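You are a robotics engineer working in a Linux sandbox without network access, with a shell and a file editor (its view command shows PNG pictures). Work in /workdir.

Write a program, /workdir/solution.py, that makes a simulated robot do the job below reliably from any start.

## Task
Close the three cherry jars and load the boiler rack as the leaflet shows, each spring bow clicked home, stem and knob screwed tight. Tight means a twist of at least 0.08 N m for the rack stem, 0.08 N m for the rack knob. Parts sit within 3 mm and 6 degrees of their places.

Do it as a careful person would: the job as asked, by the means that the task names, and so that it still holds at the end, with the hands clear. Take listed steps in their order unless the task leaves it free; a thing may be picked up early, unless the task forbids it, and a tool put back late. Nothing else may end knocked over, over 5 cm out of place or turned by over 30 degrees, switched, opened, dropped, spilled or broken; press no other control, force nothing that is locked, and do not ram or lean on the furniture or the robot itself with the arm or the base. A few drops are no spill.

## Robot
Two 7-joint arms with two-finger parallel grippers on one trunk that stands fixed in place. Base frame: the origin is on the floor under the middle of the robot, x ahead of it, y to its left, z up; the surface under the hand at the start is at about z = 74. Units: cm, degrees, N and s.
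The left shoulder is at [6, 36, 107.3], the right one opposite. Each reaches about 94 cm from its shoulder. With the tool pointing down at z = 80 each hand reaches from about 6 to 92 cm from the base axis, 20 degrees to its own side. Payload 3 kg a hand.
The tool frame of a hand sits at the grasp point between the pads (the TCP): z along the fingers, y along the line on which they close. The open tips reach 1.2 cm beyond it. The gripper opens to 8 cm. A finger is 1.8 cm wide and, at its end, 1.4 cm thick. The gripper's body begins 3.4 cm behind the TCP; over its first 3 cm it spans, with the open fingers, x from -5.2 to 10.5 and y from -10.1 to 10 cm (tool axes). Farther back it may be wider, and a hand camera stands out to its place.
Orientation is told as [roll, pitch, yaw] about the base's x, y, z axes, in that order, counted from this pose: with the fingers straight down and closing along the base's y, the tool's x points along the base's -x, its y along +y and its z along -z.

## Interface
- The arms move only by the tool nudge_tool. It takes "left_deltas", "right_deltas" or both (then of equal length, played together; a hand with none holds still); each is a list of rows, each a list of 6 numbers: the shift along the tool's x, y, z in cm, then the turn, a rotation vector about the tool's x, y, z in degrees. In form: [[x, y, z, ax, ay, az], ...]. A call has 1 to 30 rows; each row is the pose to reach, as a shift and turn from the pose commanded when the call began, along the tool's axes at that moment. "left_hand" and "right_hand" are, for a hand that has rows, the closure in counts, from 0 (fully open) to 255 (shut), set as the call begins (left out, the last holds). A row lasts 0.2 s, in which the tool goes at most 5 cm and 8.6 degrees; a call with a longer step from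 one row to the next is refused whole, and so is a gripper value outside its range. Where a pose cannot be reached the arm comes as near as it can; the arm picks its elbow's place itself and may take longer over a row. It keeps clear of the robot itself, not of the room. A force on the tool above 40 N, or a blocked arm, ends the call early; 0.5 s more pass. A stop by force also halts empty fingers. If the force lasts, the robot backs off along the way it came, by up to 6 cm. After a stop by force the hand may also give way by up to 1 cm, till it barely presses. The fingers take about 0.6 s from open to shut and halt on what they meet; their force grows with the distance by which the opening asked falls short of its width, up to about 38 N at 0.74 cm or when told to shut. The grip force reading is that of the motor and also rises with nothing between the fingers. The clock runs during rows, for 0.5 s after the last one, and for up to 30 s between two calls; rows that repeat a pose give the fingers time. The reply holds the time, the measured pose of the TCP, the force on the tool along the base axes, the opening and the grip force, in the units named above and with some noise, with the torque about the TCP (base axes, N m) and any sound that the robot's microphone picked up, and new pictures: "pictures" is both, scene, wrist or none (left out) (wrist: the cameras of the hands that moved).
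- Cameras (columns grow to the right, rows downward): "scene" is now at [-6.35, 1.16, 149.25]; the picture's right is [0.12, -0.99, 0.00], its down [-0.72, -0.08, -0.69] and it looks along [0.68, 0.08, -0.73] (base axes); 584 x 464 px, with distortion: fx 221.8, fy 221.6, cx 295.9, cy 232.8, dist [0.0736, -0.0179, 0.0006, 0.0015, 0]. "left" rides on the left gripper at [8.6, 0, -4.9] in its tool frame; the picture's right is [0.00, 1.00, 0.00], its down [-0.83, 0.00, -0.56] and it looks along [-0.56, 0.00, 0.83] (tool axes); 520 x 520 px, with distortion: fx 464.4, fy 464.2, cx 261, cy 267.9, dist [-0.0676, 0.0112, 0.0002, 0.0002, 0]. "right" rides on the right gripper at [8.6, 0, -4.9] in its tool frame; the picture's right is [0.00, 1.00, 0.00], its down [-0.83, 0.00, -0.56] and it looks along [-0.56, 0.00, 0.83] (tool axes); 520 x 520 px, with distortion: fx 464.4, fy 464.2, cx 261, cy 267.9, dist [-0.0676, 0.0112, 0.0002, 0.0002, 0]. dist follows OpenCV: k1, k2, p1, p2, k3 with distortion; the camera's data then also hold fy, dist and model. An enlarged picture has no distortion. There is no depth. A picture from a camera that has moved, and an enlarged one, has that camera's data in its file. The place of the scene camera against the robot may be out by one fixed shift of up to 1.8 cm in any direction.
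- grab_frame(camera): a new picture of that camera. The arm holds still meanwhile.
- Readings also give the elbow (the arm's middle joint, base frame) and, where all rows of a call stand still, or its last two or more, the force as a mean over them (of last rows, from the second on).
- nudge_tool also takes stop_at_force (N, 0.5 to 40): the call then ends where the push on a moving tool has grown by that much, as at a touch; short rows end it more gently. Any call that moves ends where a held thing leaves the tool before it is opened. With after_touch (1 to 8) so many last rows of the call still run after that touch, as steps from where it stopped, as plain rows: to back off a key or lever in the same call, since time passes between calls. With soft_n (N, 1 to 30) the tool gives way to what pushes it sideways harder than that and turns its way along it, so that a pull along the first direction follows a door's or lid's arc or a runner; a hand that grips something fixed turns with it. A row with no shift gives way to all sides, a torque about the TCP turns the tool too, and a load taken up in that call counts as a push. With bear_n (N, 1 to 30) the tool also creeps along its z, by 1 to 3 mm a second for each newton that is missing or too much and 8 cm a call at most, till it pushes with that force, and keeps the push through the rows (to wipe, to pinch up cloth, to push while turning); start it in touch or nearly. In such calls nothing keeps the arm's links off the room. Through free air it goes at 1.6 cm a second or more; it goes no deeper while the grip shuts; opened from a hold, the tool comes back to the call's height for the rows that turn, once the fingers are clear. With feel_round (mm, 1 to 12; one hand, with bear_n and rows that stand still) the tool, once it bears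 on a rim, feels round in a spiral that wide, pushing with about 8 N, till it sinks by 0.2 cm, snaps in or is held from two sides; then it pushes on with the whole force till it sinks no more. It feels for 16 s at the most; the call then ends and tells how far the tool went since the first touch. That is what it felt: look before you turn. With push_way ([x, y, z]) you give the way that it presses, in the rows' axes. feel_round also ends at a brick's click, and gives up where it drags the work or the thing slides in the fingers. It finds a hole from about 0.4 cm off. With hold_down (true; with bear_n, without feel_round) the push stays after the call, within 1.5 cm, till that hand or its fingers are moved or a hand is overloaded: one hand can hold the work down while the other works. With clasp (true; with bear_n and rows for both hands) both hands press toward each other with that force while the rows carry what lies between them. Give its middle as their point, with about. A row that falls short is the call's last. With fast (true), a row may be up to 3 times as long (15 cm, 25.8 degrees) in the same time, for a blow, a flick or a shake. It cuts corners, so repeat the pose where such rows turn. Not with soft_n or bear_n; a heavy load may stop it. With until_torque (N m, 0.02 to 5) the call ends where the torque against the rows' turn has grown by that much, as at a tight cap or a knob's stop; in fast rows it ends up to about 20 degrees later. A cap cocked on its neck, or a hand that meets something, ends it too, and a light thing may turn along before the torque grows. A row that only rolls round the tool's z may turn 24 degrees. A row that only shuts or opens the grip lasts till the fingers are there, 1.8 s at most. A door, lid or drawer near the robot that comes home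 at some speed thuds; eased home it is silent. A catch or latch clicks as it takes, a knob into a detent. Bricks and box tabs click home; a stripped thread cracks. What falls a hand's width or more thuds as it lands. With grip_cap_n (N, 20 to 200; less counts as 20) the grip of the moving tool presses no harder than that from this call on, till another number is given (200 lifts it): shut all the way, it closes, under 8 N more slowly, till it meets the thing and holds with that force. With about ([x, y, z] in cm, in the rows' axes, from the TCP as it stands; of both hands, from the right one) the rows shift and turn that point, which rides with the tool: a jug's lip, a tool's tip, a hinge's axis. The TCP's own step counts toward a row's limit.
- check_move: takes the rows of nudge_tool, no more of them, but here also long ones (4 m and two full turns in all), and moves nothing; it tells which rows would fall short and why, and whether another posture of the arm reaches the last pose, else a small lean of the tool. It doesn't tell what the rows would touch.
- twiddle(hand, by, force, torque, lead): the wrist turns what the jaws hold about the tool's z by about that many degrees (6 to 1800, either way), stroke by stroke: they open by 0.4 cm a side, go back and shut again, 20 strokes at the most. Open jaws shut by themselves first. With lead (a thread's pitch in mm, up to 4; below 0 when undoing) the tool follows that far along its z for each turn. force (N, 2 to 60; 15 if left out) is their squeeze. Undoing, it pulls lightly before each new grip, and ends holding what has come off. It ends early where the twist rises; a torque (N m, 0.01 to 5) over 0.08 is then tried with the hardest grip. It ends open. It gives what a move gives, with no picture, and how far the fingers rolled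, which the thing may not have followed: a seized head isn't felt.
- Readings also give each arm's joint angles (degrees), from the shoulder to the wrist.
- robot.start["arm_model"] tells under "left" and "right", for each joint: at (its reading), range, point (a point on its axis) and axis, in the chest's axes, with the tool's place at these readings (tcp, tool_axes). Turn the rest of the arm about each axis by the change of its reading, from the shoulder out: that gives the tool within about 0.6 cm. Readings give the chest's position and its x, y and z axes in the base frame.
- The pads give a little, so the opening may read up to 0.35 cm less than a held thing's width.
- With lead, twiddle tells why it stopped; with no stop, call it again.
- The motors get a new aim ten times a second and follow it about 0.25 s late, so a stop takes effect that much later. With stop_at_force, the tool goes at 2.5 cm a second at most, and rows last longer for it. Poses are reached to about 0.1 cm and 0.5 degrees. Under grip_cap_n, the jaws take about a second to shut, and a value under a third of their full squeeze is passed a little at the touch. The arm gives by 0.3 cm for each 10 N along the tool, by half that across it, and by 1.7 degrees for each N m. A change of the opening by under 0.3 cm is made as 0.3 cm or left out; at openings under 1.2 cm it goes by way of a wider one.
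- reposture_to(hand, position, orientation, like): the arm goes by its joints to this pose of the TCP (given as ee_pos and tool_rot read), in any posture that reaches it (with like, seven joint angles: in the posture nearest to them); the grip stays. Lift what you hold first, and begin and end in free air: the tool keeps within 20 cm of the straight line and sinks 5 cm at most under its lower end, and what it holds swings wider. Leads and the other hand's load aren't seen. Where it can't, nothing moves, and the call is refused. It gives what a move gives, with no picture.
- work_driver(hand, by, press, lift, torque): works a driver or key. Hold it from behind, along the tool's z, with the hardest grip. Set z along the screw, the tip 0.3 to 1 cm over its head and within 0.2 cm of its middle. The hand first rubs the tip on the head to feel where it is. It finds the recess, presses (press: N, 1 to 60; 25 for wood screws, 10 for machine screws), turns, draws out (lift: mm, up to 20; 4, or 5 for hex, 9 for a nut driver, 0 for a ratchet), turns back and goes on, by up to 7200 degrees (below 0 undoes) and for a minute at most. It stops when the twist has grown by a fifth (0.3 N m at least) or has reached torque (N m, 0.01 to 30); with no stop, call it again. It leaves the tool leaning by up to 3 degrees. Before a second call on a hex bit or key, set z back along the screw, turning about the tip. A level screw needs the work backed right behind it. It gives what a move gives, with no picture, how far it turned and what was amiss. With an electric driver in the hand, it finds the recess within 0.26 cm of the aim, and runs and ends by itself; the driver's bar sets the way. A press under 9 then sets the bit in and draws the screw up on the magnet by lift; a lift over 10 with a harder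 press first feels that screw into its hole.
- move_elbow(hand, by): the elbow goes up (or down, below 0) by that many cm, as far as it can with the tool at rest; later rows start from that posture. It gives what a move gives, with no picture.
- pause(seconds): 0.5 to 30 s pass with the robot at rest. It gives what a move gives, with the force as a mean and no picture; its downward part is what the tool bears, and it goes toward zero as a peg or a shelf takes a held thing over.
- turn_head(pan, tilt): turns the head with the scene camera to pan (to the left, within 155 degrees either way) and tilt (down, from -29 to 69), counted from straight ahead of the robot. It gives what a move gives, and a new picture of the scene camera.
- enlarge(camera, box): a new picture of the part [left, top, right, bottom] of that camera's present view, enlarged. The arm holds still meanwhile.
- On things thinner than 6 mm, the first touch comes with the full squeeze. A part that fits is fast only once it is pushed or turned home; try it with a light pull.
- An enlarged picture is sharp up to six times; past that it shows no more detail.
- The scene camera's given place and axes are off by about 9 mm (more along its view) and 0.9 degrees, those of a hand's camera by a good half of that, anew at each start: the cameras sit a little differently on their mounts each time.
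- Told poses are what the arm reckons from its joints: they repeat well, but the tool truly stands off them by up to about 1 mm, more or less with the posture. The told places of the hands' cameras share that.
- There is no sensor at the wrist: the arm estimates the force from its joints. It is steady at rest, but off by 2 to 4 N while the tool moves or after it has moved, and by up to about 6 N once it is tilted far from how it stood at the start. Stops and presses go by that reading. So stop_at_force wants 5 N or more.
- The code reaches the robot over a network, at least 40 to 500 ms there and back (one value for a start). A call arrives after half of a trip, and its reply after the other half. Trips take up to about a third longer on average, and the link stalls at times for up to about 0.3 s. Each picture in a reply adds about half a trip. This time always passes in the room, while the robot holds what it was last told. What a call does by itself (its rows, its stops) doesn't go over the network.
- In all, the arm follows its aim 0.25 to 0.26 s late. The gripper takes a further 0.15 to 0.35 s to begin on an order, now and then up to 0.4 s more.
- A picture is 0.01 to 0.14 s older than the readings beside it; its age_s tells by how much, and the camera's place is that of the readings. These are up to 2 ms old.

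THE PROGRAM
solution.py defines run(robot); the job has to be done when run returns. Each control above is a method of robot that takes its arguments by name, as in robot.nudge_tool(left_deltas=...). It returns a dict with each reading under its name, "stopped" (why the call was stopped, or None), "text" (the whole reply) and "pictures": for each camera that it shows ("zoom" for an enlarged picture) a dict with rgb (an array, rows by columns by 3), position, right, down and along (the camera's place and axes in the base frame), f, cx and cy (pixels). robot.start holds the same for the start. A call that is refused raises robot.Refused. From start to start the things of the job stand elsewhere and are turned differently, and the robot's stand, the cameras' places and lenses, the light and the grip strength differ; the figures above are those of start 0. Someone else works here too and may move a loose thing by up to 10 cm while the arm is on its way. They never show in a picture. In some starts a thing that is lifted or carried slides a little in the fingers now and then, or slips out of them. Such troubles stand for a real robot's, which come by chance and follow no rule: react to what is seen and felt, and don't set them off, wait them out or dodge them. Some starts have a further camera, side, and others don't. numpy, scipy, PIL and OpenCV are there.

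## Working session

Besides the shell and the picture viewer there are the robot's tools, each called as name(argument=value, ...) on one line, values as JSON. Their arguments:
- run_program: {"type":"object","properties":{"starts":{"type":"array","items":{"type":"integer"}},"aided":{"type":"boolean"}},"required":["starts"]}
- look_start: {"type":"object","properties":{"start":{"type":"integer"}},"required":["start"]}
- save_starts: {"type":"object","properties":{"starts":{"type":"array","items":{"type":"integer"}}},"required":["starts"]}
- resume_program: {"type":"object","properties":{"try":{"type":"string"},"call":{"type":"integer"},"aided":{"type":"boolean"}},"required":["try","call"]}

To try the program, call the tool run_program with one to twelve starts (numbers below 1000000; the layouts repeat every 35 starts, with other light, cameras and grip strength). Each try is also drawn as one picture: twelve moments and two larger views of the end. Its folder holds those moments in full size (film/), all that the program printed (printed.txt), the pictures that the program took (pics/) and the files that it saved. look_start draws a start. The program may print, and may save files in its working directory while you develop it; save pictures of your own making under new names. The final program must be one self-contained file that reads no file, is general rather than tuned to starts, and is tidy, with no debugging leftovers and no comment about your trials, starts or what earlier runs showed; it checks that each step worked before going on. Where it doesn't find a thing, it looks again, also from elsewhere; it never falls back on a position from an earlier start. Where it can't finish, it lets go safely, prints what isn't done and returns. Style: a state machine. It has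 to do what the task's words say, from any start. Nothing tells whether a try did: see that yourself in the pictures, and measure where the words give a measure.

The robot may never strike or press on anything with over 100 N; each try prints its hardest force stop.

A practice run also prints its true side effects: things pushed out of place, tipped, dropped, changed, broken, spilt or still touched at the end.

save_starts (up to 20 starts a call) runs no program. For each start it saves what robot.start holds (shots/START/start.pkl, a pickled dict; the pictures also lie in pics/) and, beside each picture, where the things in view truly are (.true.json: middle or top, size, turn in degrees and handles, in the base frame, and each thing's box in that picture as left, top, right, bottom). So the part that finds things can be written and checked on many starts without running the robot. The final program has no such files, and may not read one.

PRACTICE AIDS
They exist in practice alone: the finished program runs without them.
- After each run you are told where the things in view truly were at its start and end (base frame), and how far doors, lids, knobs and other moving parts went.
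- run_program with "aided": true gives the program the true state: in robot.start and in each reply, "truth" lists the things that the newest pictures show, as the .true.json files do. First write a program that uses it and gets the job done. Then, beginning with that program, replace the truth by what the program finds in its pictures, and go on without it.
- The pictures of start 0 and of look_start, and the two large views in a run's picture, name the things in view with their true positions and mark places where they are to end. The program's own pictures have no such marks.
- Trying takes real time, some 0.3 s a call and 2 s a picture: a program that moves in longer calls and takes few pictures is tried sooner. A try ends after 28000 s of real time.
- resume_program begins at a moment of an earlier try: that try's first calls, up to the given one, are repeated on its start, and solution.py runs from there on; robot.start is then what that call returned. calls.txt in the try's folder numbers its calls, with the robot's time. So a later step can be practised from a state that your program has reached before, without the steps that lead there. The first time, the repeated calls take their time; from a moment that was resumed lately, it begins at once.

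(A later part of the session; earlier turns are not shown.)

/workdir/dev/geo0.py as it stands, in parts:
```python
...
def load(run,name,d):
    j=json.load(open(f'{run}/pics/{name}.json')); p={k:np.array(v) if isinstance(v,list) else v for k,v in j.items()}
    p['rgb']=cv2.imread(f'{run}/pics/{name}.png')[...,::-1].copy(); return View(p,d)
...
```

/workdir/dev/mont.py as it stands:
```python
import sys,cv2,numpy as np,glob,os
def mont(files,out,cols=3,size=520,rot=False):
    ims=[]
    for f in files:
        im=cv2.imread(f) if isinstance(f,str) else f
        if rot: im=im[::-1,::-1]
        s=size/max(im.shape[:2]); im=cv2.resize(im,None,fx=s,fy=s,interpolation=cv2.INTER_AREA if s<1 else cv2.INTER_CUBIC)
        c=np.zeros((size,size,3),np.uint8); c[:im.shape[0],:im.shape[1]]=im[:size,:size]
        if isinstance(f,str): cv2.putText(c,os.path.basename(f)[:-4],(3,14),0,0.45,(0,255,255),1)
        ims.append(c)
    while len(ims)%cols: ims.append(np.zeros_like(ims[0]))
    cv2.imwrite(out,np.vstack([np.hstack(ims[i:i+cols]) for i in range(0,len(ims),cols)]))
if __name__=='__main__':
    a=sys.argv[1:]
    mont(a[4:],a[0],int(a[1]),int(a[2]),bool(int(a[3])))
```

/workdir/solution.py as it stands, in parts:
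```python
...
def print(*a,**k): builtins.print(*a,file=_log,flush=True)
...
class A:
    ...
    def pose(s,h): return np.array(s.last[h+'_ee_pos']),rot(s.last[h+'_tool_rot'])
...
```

View /tmp/m.png

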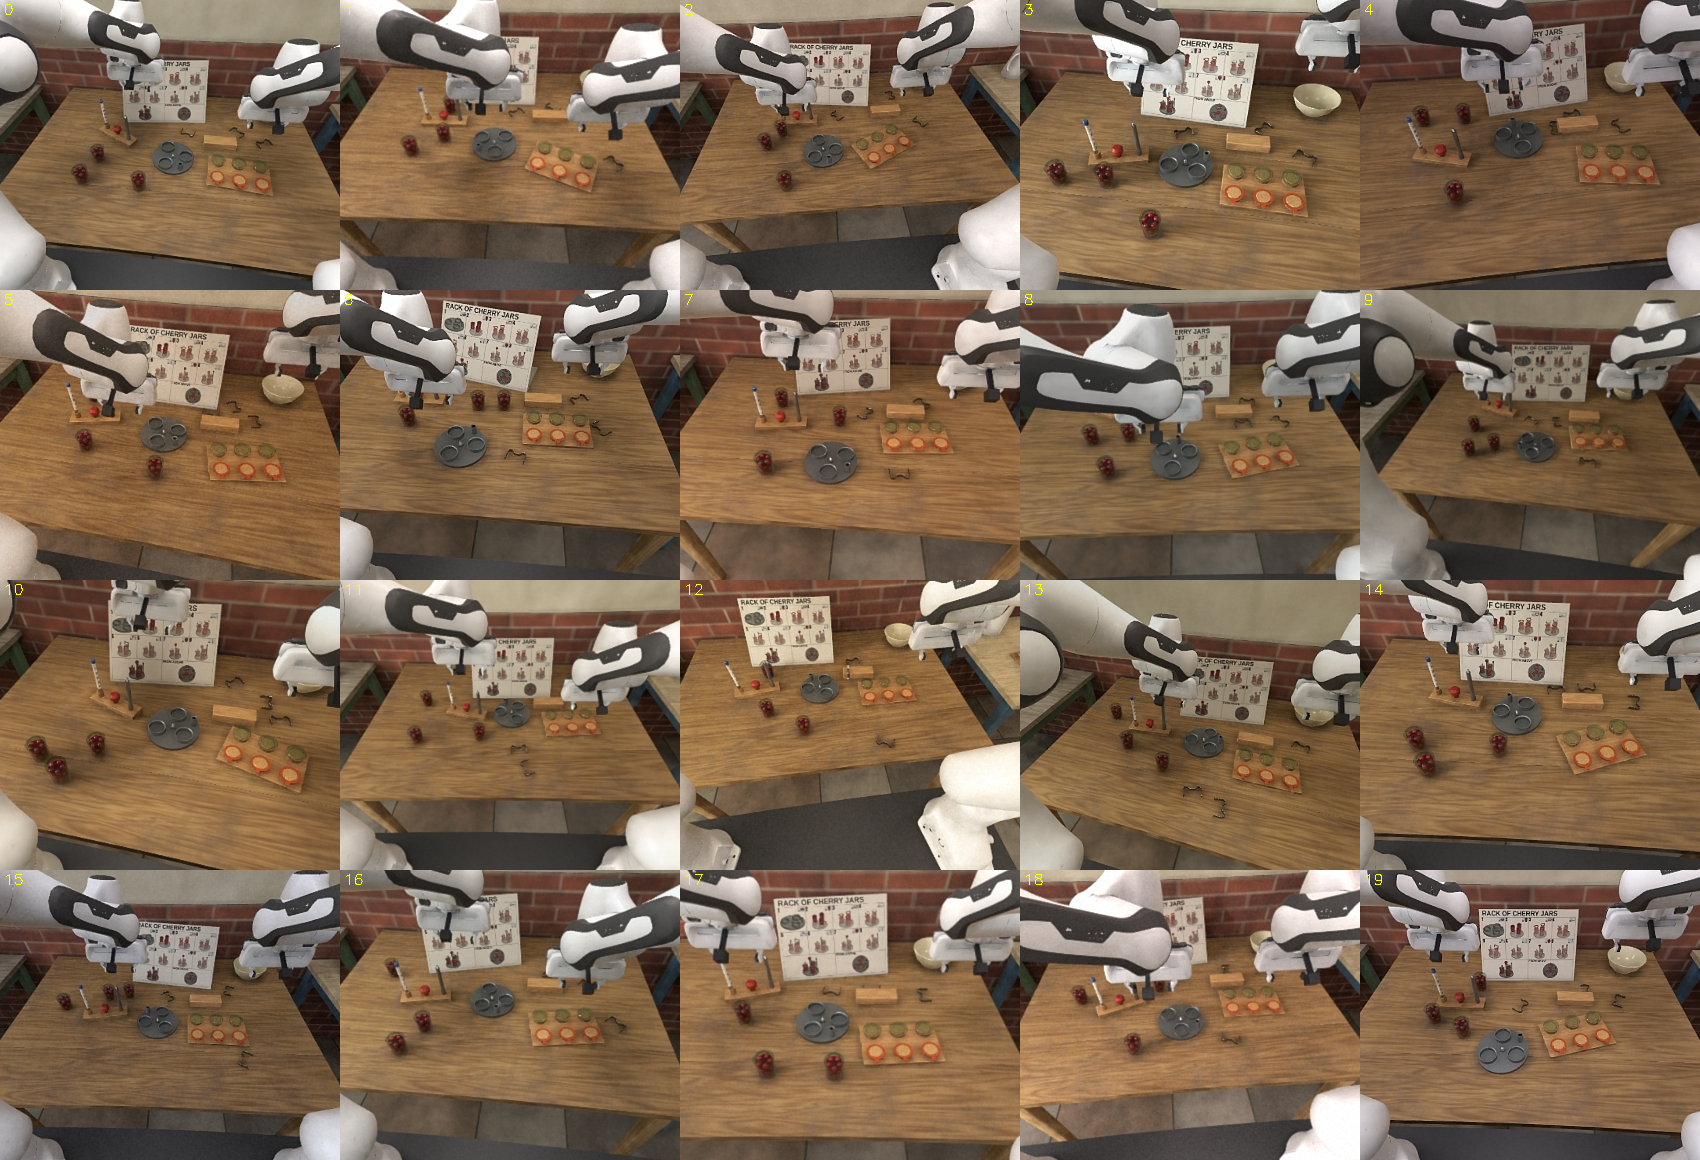

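```bash
cd /workdir; df -h . | tail -1; du -sh runs; cat runs/004_start0/pics/016_left.json; echo; cat runs/004_start0/pics/017_zoom.json; echo; cat runs/004_start0/pics/003_zoom.json; echo; cat start0/pics/000_scene.json; echo; ls runs/020_start4 runs/020_start4/pics | head -20; grep -h -m2 -i "check_move" runs/*/calls.txt | head -3; grep -l check_move runs/*/solution.py; python3 - <<'E'
import pickle
s=pickle.load(open('shots/0/start.pkl','rb'))
print(s.keys()); print(s['arm_model']['left']); print({k:(v if k!='rgb' else v.shape) for k,v in s['pictures']['scene'].items()})
E
```

```text
/dev/vda        252G  2.3G   79G   3% /
656M	runs
{"position": [57.76, 3.72, 105.88], "right": [0.004, 1.0, 0.0037], "down": [1.0, -0.004, -0.001], "along": [-0.001, 0.0037, -1.0], "f": 464.4, "cx": 261.0, "cy": 267.9, "fy": 464.2, "dist": [-0.0676, 0.0112, 0.0002, 0.0002, 0], "model": "radial", "age_s": 0.045}
{"position": [57.76, 3.71, 105.95], "right": [0.0026, 1.0, 0.0027], "down": [1.0, -0.0026, 0.0007], "along": [0.0007, 0.0027, -1.0], "f": 725.8, "cx": 263.3, "cy": 255.7, "age_s": 0.039}
{"position": [52.14, 9.93, 109.65], "right": [0.0015, 1.0, 0.0033], "down": [0.582, -0.0036, 0.8132], "along": [0.8132, 0.0007, -0.582], "f": 1773.0, "cx": -418.1, "cy": -197.5, "age_s": 0.02}
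{"position": [-6.35, 1.16, 149.25], "right": [0.115, -0.9934, 0.0], "down": [-0.7214, -0.0835, -0.6875], "along": [0.683, 0.079, -0.7262], "f": 221.8, "cx": 295.9, "cy": 232.8, "fy": 221.6, "dist": [0.0736, -0.0179, 0.0006, 0.0015, 0], "model": "radial", "age_s": 0.023}
runs/020_start4:
calls.txt
film
film.png
log.txt
pics
printed.txt
solution.py

runs/020_start4/pics:
000_left.json
000_left.png
000_right.json
000_right.png
000_scene.json
000_scene.png
000_side.json
000_side.png
004_scene.json
004_scene.png
48 41.9 s check_move
runs/005_start0/solution.py
dict_keys(['stopped', 'text', 't', 'left_ee_pos', 'left_tool_rot', 'left_ft_force', 'left_wrist_torque', 'left_width', 'left_finger_force', 'left_joint angles', 'left_elbow', 'right_ee_pos', 'right_tool_rot', 'right_ft_force', 'right_wrist_torque', 'right_width', 'right_finger_force', 'right_joint angles', 'right_elbow', 'chest position', 'chest axes', 'head pan, tilt', 'pictures', 'arm_model'])
{'at': [11.88, 15.22, 4.24, 103.4, -1.27, 61.39, 16.61], 'range': [[-164.0, 164.0], [-99.0, 99.0], [-164.0, 164.0], [6.0, 174.0], [-164.0, 164.0], [-33.0, 179.0], [-209.0, 119.0]], 'point': [[6.0, 36.0, 0.0], [6.0, 36.0, 0.0], [14.12, 34.29, 30.49], [21.76, 32.06, 28.33], [57.91, 21.48, 17.21], [57.91, 21.48, 17.21], [66.35, 18.97, 6.52]], 'axis': [[0.0, 0.0, -1.0], [0.2059, 0.9786, 0.0], [-0.2568, 0.054, -0.9649], [0.2752, 0.9612, -0.0194], [-0.8417, 0.2506, 0.4783], [0.2854, 0.9584, 0.0], [-0.0006, 0.0001, 1.0]], 'slides': [False, False, False, False, False, False, False], 'tcp': [66.36, 18.97, -3.48], 'tool_axes': [[-1.0, -0.0004, -0.0006], [-0.0004, 1.0, -0.0001], [0.0006, -0.0001, -1.0]]}
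{'position': array([ -6.35,   1.16, 149.25]), 'right': array([ 0.115 , -0.9934,  0.    ]), 'down': array([-0.7214, -0.0835, -0.6875]), 'along': array([ 0.683 ,  0.079 , -0.7262]), 'f': 221.8, 'cx': 295.9, 'cy': 232.8, 'fy': 221.6, 'dist': array([ 0.0736, -0.0179,  0.0006,  0.0015,  0.    ]), 'model': 'radial', 'age_s': 0.023, 'rgb': (464, 584, 3)}
```

```bash
cd /workdir; grep -n -B2 -A4 check_move runs/005_start0/solution.py | head -30; grep -i -m5 "short\|reach" runs/005_start0/printed.txt runs/005_start0/log.txt 2>/dev/null | cut -c1-900; cat runs/020_start4/pics/000_side.json; grep -h "out of reach" runs/*/log.txt | head -3 | cut -c1-600; grep -h "stop=[^ ]" runs/*/log.txt | sed 's/.*stop=//' | cut -c1-150 | sed 's/[0-9.]\+/N/g' | sort | uniq -c | sort -rn | head -20
```

```text
62-    for tgt in ([60,10,100],[45,20,105],[70,20,95]):
63-        for k in range(4): a.go('left',tgt,[0,0,20])
64:    r=robot.check_move(left_deltas=[[-30,0,10,0,0,0]]); print(r)
65-    for c in (20,60,100,140,180,220,240):
66-        r=robot.nudge_tool(left_deltas=[[0]*6],left_hand=c); print(c,r['t'],r['left_width'],r['left_finger_force'])
runs/005_start0/printed.txt:{'stopped': None, 'text': 'left hand would fall short: row 1 (row 1: the arm is stretched; short by 13.6 cm and 0.0 degrees; no clear posture reaches the last pose from here)', 'left hand would fall short': 'row 1 (row 1: the arm is stretched; short by 13.6 cm and 0.0 degrees; no clear posture reaches the last pose from here)', 'truth': [{'name': 'boiler rack', 'centre': [57.9, 3.7, 76.3], 'size': [18.4, 18.4, 4.7], 'yaw': 179.0, 'tilt': 0, 'foot_top_z': [74.0, 78.7]}, {'name': 'cherry jar', 'centre': [42.1, 38.7, 78.1], 'size': [5.8, 5.8, 8.2], 'yaw': -177.0, 'tilt': 0, 'foot_top_z': [74.0, 82.2]}, {'name': 'rubber ring', 'centre':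 [47.9, -14.9, 76.5], 'size': [6.8, 5.8, 0.2], 'yaw': 175.0, 'tilt': 0, 'foot_top_z': [76.4, 76.6]}, {'name': 'glass lid', 'centre': [56.8, -15.7, 77.0], 'size': [5.8, 5.8, 1.2], 'yaw': -95.0, 'tilt': 0, 'foot_top_z': [76.4, 77.6]},
{"position": [47.87, 138.21, 201.29], "right": [-0.9889, -0.1484, 0.0], "down": [-0.0921, 0.6139, -0.784], "along": [0.1164, -0.7753, -0.6207], "f": 670.4, "cx": 324.0, "cy": 244.0, "age_s": 0.076}[7]  left t=416.4 p=[58.06, 3.37, 99.6] r=[0.7, 0.6, 77.7] F=[0.7, -1.3, -0.6] T=[0.17, 0.12, 0.17] w=2.44 g=0.0 stop= {'left hand out of reach, approached as far as the arm can': 'row 4 (row 4: joint 7 at its end (1 is at the shoulder); short by 0.1 cm and 6.0 degrees)'}
[8]  left t=417.7 p=[58.04, 3.55, 99.51] r=[0.9, 0.1, 77.7] F=[1.2, -1.3, 1.5] T=[0.11, 0.14, 0.23] w=6.03 g=0.0 stop= {'left hand out of reach, approached as far as the arm can': 'row 1 (row 1: joint 7 at its end (1 is at the shoulder); short by 4.1 cm and 3.0 degrees)'}
[10]  left t=419.0 p=[58.32, 4.37, 99.05] r=[0.9, 0.1, 78.2] F=[1.1, 0.0, 1.0] T=[-0.01, 0.17, 0.16] w=6.03 g=0.2 stop= {'left hand out of reach, approached as far as the arm can': 'row 2 (row 2: joint 2, 7 at its end (1 is at the shoulder); short by 1.0 cm and 1.0 degrees)'}
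     60 None 
     30 stopped in row N (left hand): the force on the tool changed by as much as was asked; the commanded pose now l 
     26 stopped in row N (right hand): the force on the tool changed by as much as was asked; the commanded pose now  
      4 stopped in row N (right hand): the held thing left the tool; the commanded pose is now the measured one 
      4 None {'left_mean force': [N, N, N], 'right_mean force': [N, N, N]}
      4 None {'left_mean force': [N, -N, N], 'right_mean force': [N, -N, -N]}
      4 None {'left_mean force': [-N, -N, N], 'right_mean force': [N, N, -N]}
      3 the twist at the wrist rose to the torque asked for {'fingers rolled': N, 'strokes': N}
      3 stopped in row N (right hand): the held thing left the tool; the commanded pose is now the measured one {'stopped in row N (right hand)': 'the held th
      3 stopped in row N (right hand): the force on the tool changed by as much as was asked; the commanded pose now lies on the row's line, as far along as t
      3 None {'left_mean force': [N, -N, N], 'right_mean force': [N, -N, N]}
      3 None {'left_mean force': [N, -N, N], 'right_mean force': [-N, -N, -N]}
      3 None {'left_mean force': [N, -N, -N], 'right_mean force': [-N, -N, N]}
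      2 stopped in row N (right hand): the force on the tool changed by as much as was asked; the commanded pose now l 
      2 None {'left_mean force': [N, N, N], 'right_mean force': [N, N, -N]}
      2 None {'left_mean force': [N, N, N], 'right_mean force': [-N, N, N]}
      2 None {'left_mean force': [N, -N, N], 'right_mean force': [N, N, -N]}
      2 None {'left_mean force': [N, -N, N], 'right_mean force': [-N, N, -N]}
      2 None {'left_mean force': [N, -N, -N], 'right_mean force': [N, -N, -N]}
      2 None {'left_mean force': [-N, N, N], 'right_mean force': [-N, N, N]}
```

```bash
mkdir -p /workdir/dev/src; cd /workdir; cat > dev/src/p0_base.py <<'E'
"""Close three cherry jars and load the boiler rack with a two-armed robot.

Lengths are in cm, angles in degrees, and poses are 4x4 matrices in the base frame. Things are
found by fitting the edges of their solid models to the pictures; `Job` is the state machine.
"""
import itertools
from collections import namedtuple

import cv2
import numpy as np
from numpy.linalg import inv, norm
from scipy.spatial.transform import Rotation


class Snag(Exception):
    """A step did not work out as planned."""


# ------------------------------------------------------------------------------------------------
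# Poses. All helpers also take stacks of values.
# ------------------------------------------------------------------------------------------------

def motion(steps):
    """The pose for a shift and a rotation vector, [x, y, z, ax, ay, az]."""
    steps = np.asarray(steps, float)
    flat = steps.reshape(-1, 6)
    poses = np.tile(np.eye(4), (len(flat), 1, 1))
    poses[:, :3, :3] = Rotation.from_rotvec(flat[:, 3:], degrees=True).as_matrix()
    poses[:, :3, 3] = flat[:, :3]
    return poses.reshape(steps.shape[:-1] + (4, 4))


def steps_of(poses):
    """The inverse of `motion`."""
    turns = Rotation.from_matrix(poses[..., :3, :3].reshape(-1, 3, 3)).as_rotvec(degrees=True)
    return np.concatenate([origin(poses), turns.reshape(poses.shape[:-2] + (3,))], -1)


def move(x=0, y=0, z=0, ax=0, ay=0, az=0):
    return motion(np.stack(np.broadcast_arrays(x, y, z, ax, ay, az), -1))


def origin(poses):
    return poses[..., :3, 3]


def heading(poses):
    return np.degrees(np.arctan2(poses[..., 1, 0], poses[..., 0, 0]))


def lean(poses):
    """The angle between a pose's z and the vertical."""
    return np.degrees(np.arccos(np.minimum(np.abs(poses[..., 2, 2]), 1)))


def rotate(poses, vectors):
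    return vectors @ np.swapaxes(poses[..., :3, :3], -1, -2)


def place(poses, points):
    """Points (n, 3), given in the frame of each pose, in the base frame."""
    return rotate(poses, np.atleast_2d(points)) + origin(poses)[..., None, :]


def nudged(pose, steps):
    """A pose shifted along, and turned on the spot about, the base's axes."""
    return move(*origin(pose)) @ motion(steps) @ move(*-origin(pose)) @ pose


def dot(a, b):
    return (a * b).sum(-1)


def unit(vectors):
    return vectors / (norm(vectors, axis=-1, keepdims=True) + 1e-12)


def wrap(angle):
    return (angle + 180) % 360 - 180


def grid(*axes):
    """All combinations of the values on the axes, one to a row."""
    return np.stack(np.meshgrid(*axes, indexing="ij"), -1).reshape(-1, len(axes))


UP = np.array([0.0, 0.0, 1.0])
DOWN = move(ay=180)  # the tool with its fingers straight down
TABLE_Z = 74.0
E
cat > dev/src/p3_arms.py <<'E'


# ------------------------------------------------------------------------------------------------
# Arms
# ------------------------------------------------------------------------------------------------

FLANGE, WRIST_OFFSET, UPPER_ARM, FOREARM, FOREARM_KINK = 21.07, 8.8, 32.7, 39.3, 12.1
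NEAREST, FARTHEST = 26.0, 71.3  # from the shoulder to the wrist
ROLL_SPAN = 152.0               # of the last joint, either way from its middle
Posture = namedtuple("Posture", "span roll bend wrist forearm")


class Arm:
    """One arm: where it is, what it can reach, and its moves."""

    def __init__(self, robot, name):
        self.robot, self.name = robot, name
        self.side = 1 if name == "left" else -1
        model = robot.start["arm_model"][name]
        self.shoulder = np.add(robot.start["chest position"], model["point"][0])
        self.mid_roll = np.mean(model["range"][6])
        self.park = move(*self.shoulder) @ move(az=58 * self.side) @ move(42, 0, 7) @ DOWN
        self.camera_error = np.eye(4)
        self.read(robot.start)
        self.aim = self.pose

    def read(self, reply):
        self.reply = reply
        self.pose = move(*reply[self.name + "_ee_pos"])
        turn = Rotation.from_euler("xyz", reply[self.name + "_tool_rot"], degrees=True)
        self.pose[:3, :3] = turn.as_matrix() @ DOWN[:3, :3]
        self.width = reply[self.name + "_width"]
        self.joints = reply[self.name + "_joint angles"]

    # What the arm can reach

    def posture(self, tools):
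        """The arm's posture, elbow up, at these tool poses."""
        along = tools[..., :3, 2]
        flange = origin(tools) - FLANGE * along
        reach = flange - self.shoulder
        depth = dot(reach, along)
        span = np.hypot(depth, norm(reach - depth[..., None] * along, axis=-1) - WRIST_OFFSET)
        cosine = (FOREARM ** 2 + span ** 2 - UPPER_ARM ** 2) / (2 * FOREARM * span)
        dip = (np.arccos(np.clip(cosine, -1, 1)) + np.radians(FOREARM_KINK))[..., None]
        forearm = reach
        for _ in range(4):
            outward = unit(forearm - dot(forearm, along)[..., None] * along)
            wrist = flange - WRIST_OFFSET * outward
            line = unit(wrist - self.shoulder)
            forearm = np.cos(dip) * line - np.sin(dip) * unit(UP - line[..., 2:] * line)
        roll = np.degrees(np.arctan2(-dot(outward, tools[..., :3, 1]),
                                     -dot(outward, tools[..., :3, 0])))
        bend = np.degrees(np.arccos(dot(forearm, along)))
        return Posture(span, wrap(roll - self.mid_roll), bend, wrist, forearm)

    def strain(self, tools):
        """How near the arm is to a limit at these poses: 0 is at ease, inf is out of reach."""
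        posture = self.posture(tools)
        slack = np.stack([(FARTHEST - posture.span) / 3, (posture.span - NEAREST) / 6,
                          (ROLL_SPAN - np.abs(posture.roll)) / 20, (posture.bend - 14) / 12])
        return np.where(slack.min(0) < 0, np.inf, (np.clip(1 - slack, 0, 1) ** 2).sum(0))

    # Paths

    def polar(self, tool, roll):
        """A pose as radius, bearing and height about the shoulder, lean (2) and twist."""
        x, y, z = origin(tool) - self.shoulder
        bearing = np.degrees(np.arctan2(y, x))
        local = move(az=-bearing) @ tool
        swing = unit(np.cross(-UP, local[:3, 2])) * np.degrees(np.arccos(-local[2, 2].clip(-1, 1)))
        twist = heading(move(0, 0, 0, *-swing) @ local @ DOWN)
        return np.array([np.hypot(x, y), bearing, z, *swing[:2], roll + wrap(twist - roll)])

    def from_polar(self, values):
        radius, bearing, z, lean_x, lean_y, twist = values.T
        return (move(*self.shoulder, az=bearing) @ move(radius, 0, z, lean_x, lean_y)
                @ move(az=twist) @ DOWN)

    def route(self, goal, height):
        """Poses up to a height, round the shoulder and down to the goal, 1 cm or 2 degrees apart."""
        first = self.polar(self.aim, self.joints[6])
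        last = self.polar(goal, self.mid_roll + self.posture(goal).roll)
        corners = np.array([first, first, last, last])
        corners[1:3, 2] = np.maximum(corners[1:3, 2], height - self.shoulder[2])
        counts = norm(np.diff(corners, axis=0) * [1, 1.2, 1, .5, .5, .5], axis=1).astype(int) + 1
        values = np.vstack([np.linspace(a, b, count + 1)[1:]
                            for a, b, count in zip(corners, corners[1:], counts)])
        for _ in range(3):
            span = self.posture(self.from_polar(values[:-1])).span
            values[:-1, 0] -= span - np.clip(span, NEAREST - 1, FARTHEST + 0.2)
        return self.from_polar(values)

    def line(self, goal):
        """Poses along the straight line to the goal."""
        whole = steps_of(inv(self.aim) @ goal)
        count = int(norm(whole * [5, 5, 5, 1, 1, 1])) + 1
        return self.aim @ motion(np.linspace(0, 1, count + 1)[1:, None] * whole)

    # Moves

    def send(self, poses, **options):
        """One call through these poses. Returns whether it ended at a touch that was asked for."""
        rows = steps_of(inv(self.aim) @ poses).tolist()
        self.read(self.robot.nudge_tool(**{self.name + "_deltas": rows}, **options))
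        stopped = self.reply["stopped"] or ""
        short = any("out of reach" in key for key in self.reply)
        if stopped or short or "bear_n" in options:
            self.aim = self.pose
        else:
            # Rows count from the commanded pose, which the readings give only roughly.
            slack = np.repeat([0.08, 0.3], 3)
            self.aim = self.pose @ motion(steps_of(inv(self.pose) @ poses[-1]).clip(-slack, slack))
        if short:
            raise Snag(f"the {self.name} arm fell short")
        if stopped and "as was asked" not in stopped:
            raise Snag(stopped)
        return bool(stopped)

    def follow(self, path, pace=4.3, **options):
        """Go along a path at up to `pace` cm a row, starting and ending gently."""
        steps = steps_of(inv(np.concatenate([[self.aim], path[:-1]])) @ path)
        costs = np.maximum(norm(steps[:, :3], axis=1) / pace, norm(steps[:, 3:], axis=1) / 6.8)
        total, picks, spent = costs.sum(), [], 0.0
        for index, (done, cost) in enumerate(zip(np.cumsum(costs), costs)):
            allowed = min(1.0, 0.45 + 0.5 * min(done, total - done))
            if spent and spent + cost > allowed:
                picks.append(index - 1)
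                spent = 0.0
            spent += cost
        rows = path[picks + [-1, -1]]
        while len(rows):
            turned = norm(steps_of(inv(self.aim) @ rows[:30])[:, 3:], axis=1)
            count = int(np.argmax(np.append(turned, np.inf) > 110))
            if self.send(rows[:count], **options):
                return True
            rows = rows[count:]
        return False

    def slide(self, goal, **options):
        return self.follow(self.line(goal), **options)

    def grip(self, opening):
        """Set the jaws, and return the opening that they came to."""
        counts = int(np.clip(round(255 * (1 - opening / 8)), 0, 255))
        self.send(np.array([self.aim] * 3), **{self.name + "_hand": counts})
        return self.width
E
cat > dev/build.py <<'E'
"""python3 dev/build.py [extra files...] -> solution.py"""
import sys,glob
parts=sorted(glob.glob('/workdir/dev/src/p*.py'))
src=''.join(open(p).read() for p in parts)
for e in sys.argv[1:]: src+='\n\n'+open(e).read()
open('/workdir/solution.py','w').write(src)
compile(src,'solution.py','exec')
print(len(src.splitlines()),'lines')
E
cat > dev/x_tiles.py <<'E'
import pickle,traceback
np.set_printoptions(precision=2,suppress=True,linewidth=170)
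_log=open('log.txt','w')
def log(*a): print(*a,file=_log,flush=True)
def run(robot):
    try: run1(robot)
    except Exception: print(traceback.format_exc()[-900:])
def run1(robot):
    arms=[Arm(robot,n) for n in ('left','right')]
    for a in arms:
        P=a.posture(a.pose); log(a.name,a.joints,P.span,P.roll+a.mid_roll,P.bend)
        a.follow(a.route(a.park,110)); P=a.posture(a.pose); log(a.name,a.reply['t'],a.joints,P.span,P.roll+a.mid_roll,P.bend,steps_of(inv(a.park)@a.pose))
    r=robot.grab_frame(camera='scene'); pic=r['pictures']['scene']; T=list(r['truth']); tiles=[]
    for x0,x1 in ((22,66),(62,118)):
        for y0,y1 in ((-68,-20),(-22,26),(24,72)):
            d=grid([x0,x1],[y0,y1],[74,84 if x0<30 else 92])-pic['position']
            q=np.stack([d@pic['right'],d@pic['down']],1)/(d@pic['along'])[:,None]
            r2=(q**2).sum(1,keepdims=True); q=q*(1+pic['dist'][0]*r2+pic['dist'][1]*r2*r2)*pic['f']+[pic['cx'],pic['cy']]
            H,W=pic['rgb'].shape[:2]
            box=np.r_[q.min(0),q.max(0)].clip(0,[W,H,W,H]).round().astype(int).tolist()
            r=robot.enlarge(camera='scene',box=box); tiles.append(r['pictures']['zoom']); log(box,tiles[-1]['rgb'].shape,tiles[-1]['f'])
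            for t in r['truth']:
                if not any(t['name']==u['name'] and t['centre']==u['centre'] for u in T): T.append(t)
    pickle.dump(dict(scene=pic,tiles=tiles,truth=T),open('tiles.pkl','wb'))
E
python3 dev/build.py dev/x_tiles.py
```

```text
262 lines
```

run_program(starts=[0], aided=true)

```text
start 0: the program ran to its end; ended at 10 s after 9 calls; force stops 0; side effects: none; picture: runs/021_start0/film.png
truly, at the start (base frame, cm): boiler rack middle [57.9, 3.7, 76.3], turned 179.0 degrees; cherry jar middle [42.1, 38.7, 78.1], turned -177.0 degrees; rubber ring middle [47.9, -14.9, 76.5], turned 175.0 degrees; glass lid middle [56.8, -15.7, 77.0], turned -95.0 degrees; cherry jar middle [41.5, 15.7, 78.1], turned -62.0 degrees; rubber ring middle [47.2, -23.4, 76.5], turned 175.0 degrees; glass lid middle [56.1, -24.1, 77.0], turned -95.0 degrees; cherry jar middle [53.3, 35.5, 78.1], turned -82.0 degrees; rubber ring middle [46.5, -31.9, 76.5], turned 175.0 degrees; glass lid middle [55.4, -32.6, 77.0], turned -95.0 degrees; boiler thermometer middle [72.4, 37.5, 84.2], turned -119.0 degrees; spring bow middle [71.2, -37.6, 74.6], turned 117.0 degrees; spring bow middle [74.9, -2.1, 74.6], turned -107.0 degrees; spring bow middle [77.6, -26.1, 74.6], turned 42.0 degrees; rack stem middle [65.6, 25.3, 83.1], turned -119.0 degrees; rack knob middle [69.0, 31.4, 78.1], turned -119.0 degrees
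truly, at the end (base frame, cm): boiler rack middle [57.9, 3.7, 76.3], turned 179.0 degrees; cherry jar middle [42.1, 38.7, 78.1], turned -177.0 degrees; rubber ring middle [47.9, -14.9, 76.5], turned 175.0 degrees; cherry jar middle [41.5, 15.7, 78.1], turned -62.0 degrees; rubber ring middle [47.2, -23.4, 76.5], turned 175.0 degrees; glass lid middle [56.1, -24.1, 77.0], turned -95.0 degrees; cherry jar middle [53.3, 35.5, 78.1], turned -82.0 degrees; rubber ring middle [46.5, -31.9, 76.5], turned 175.0 degrees; glass lid middle [55.4, -32.6, 77.0], turned -95.0 degrees; boiler thermometer middle [72.4, 37.5, 84.2], turned -119.0 degrees; spring bow middle [71.2, -37.6, 74.6], turned 117.0 degrees; spring bow middle [74.9, -2.1, 74.6], turned -107.0 degrees; spring bow middle [77.6, -26.1, 74.6], turned 42.0 degrees; rack stem middle [65.6, 25.3, 83.1], turned -119.0 degrees; rack knob middle [69.0, 31.4, 78.1], turned -119.0 degrees
```

```bash
cd /workdir; cat runs/021_start0/log.txt; python3 dev/mont.py /tmp/m.png 3 584 0 runs/021_start0/pics/*zoom.png; python3 -c "
import pickle
for t in pickle.load(open('runs/021_start0/tiles.pkl','rb'))['truth']:
    if 'holder' in t['name'] or t['name'] not in ('cherry jar','rubber ring','glass lid','spring bow'): print(t)"
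```

```text
left [11.9, 15.2, 4.2, 103.4, -1.3, 61.4, 16.6] 56.70872260178711 15.784766850310234 61.8632424904947
left 5.0 [-27.2, -28.2, -26.3, 133.2, -12.7, 72.9, 11.1] 43.43179984570303 0.07163206131127708 71.93367364343234 [ 0.06  0.08  0.   -0.1   0.   -0.1 ]
right [5.5, -0.7, 4.0, 133.3, 0.1, 47.3, 9.5] 43.446225670299654 -9.490288646619973 47.87972392424399
right 9.6 [-28.5, -27.8, -25.2, 133.1, -11.9, 72.9, 10.6] 43.517470193601774 -0.03294345954225264 72.12117113236056 [ 0.03 -0.05  0.02 -0.    0.2   0.1 ]
[360, 220, 575, 361] (462, 584, 3) 654.4
[226, 212, 388, 337] (462, 584, 3) 808.2
[79, 203, 266, 320] (462, 584, 3) 729.2
[353, 145, 511, 253] (462, 584, 3) 875.7
[254, 141, 376, 243] (462, 584, 3) 1014.9
[144, 136, 283, 234] (462, 584, 3) 958.2
{'name': 'boiler rack', 'centre': [57.9, 3.7, 76.3], 'size': [18.4, 18.4, 4.7], 'yaw': 179.0, 'tilt': 0, 'foot_top_z': [74.0, 78.7]}
{'name': 'boiler thermometer', 'centre': [72.4, 37.5, 84.2], 'size': [1.5, 1.5, 16.4], 'yaw': -119.0, 'tilt': 0, 'foot_top_z': [76.0, 92.4]}
{'name': 'rack stem', 'centre': [65.6, 25.3, 83.1], 'size': [1.9, 1.9, 14.2], 'yaw': -119.0, 'tilt': 0, 'foot_top_z': [76.0, 90.2]}
{'name': 'rack knob', 'centre': [69.0, 31.4, 78.1], 'size': [4.0, 4.0, 4.2], 'yaw': -119.0, 'tilt': 0, 'foot_top_z': [76.0, 80.2]}
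```

View /tmp/m.png

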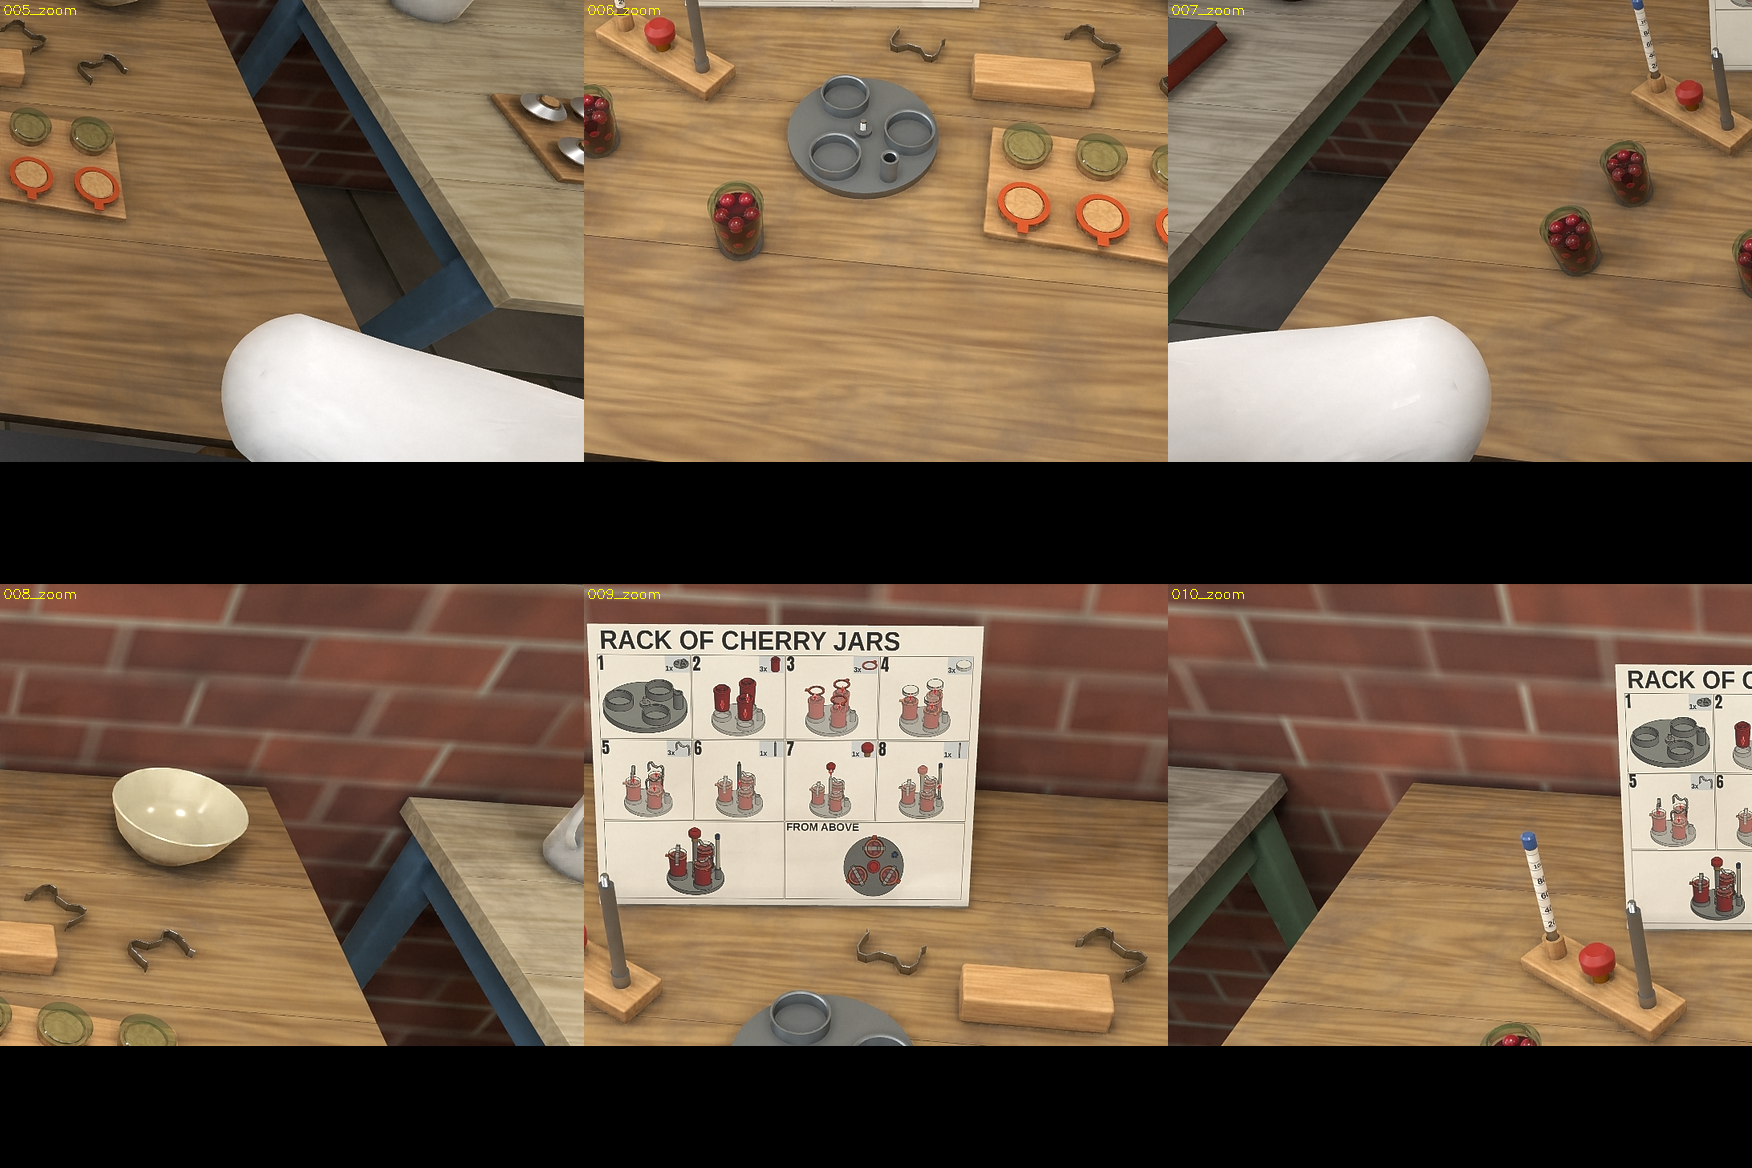

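```bash
cd /workdir; python3 - <<'E'
import pickle,glob,json
s=pickle.load(open('shots/0/start.pkl','rb')); print(s['arm_model']['right']['range'],s['arm_model']['right']['axis'][6],s['arm_model']['right']['point'][0])
seen=set()
for k in range(20):
    T=[]
    for f in glob.glob(f'shots/{k}/pics/*.true.json'):
        T+=json.load(open(f))['things']
    for t in T:
        if t['name'] not in ('cherry jar','rubber ring','glass lid','spring bow','boiler rack','rack stem','rack knob','boiler thermometer') and (k,t['name']) not in seen:
            seen.add((k,t['name'])); print(k,{a:b for a,b in t.items() if a!='box'})
o=pickle.load(open('runs/007_start4/survey.pkl','rb')); print(o.keys(),[ (p['rgb'].shape,p['f']) for p in o[[k for k in o if k not in ('left','right','truth')][0]]][:12])
E
```

```text
[[-164.0, 164.0], [-99.0, 99.0], [-164.0, 164.0], [6.0, 174.0], [-164.0, 164.0], [-33.0, 179.0], [-209.0, 119.0]] [0.0001, 0.0001, -1.0] [6.0, -36.0, 0.0]
2 {'name': 'lid holder', 'centre': [56.2, -21.8, 75.4], 'size': [25.0, 15.6, 2.8], 'yaw': -62.0, 'tilt': 0, 'foot_top_z': [74.0, 76.8]}Traceback (most recent call last):
  File "<stdin>", line 11, in <module>
TypeError: string indices must be integers, not 'str'
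```

```bash
cd /workdir; python3 - <<'E'
import pickle,glob,json
for s in (0,4,9,12,15,18):
    o=pickle.load(open(f'runs/007_start{s}/survey.pkl','rb'))
    if s==0: print({k:(type(v).__name__,len(v)) for k,v in o.items()})
    for t in o['truth']:
        if t['name'] not in ('cherry jar','rubber ring','glass lid','spring bow','boiler rack','rack stem','rack knob','boiler thermometer'): print(s,{a:b for a,b in t.items() if a!='box'})
E
grep -h -o "{'name': '[a-z ]*\(holder\|leaflet\|bowl\)[^}]*}" runs/*/printed.txt runs/*/log.txt | sed "s/, 'box.*//" | sort -u | head -20; ls runs/004_start0/pics/*.true.json 2>/dev/null | head -3
```

```text
{'truth': ('list', 16), 'scene': ('dict', 12), 'tiles': ('list', 4), 'left': ('list', 6), 'right': ('list', 6)}
{'name': 'stem holder', 'centre': [69.0, 31.4, 76.2], 'size': [20.0, 6.0, 4.5], 'yaw': -119.0, 'tilt': 0, 'foot_top_z': [74.0, 78.5]}
```

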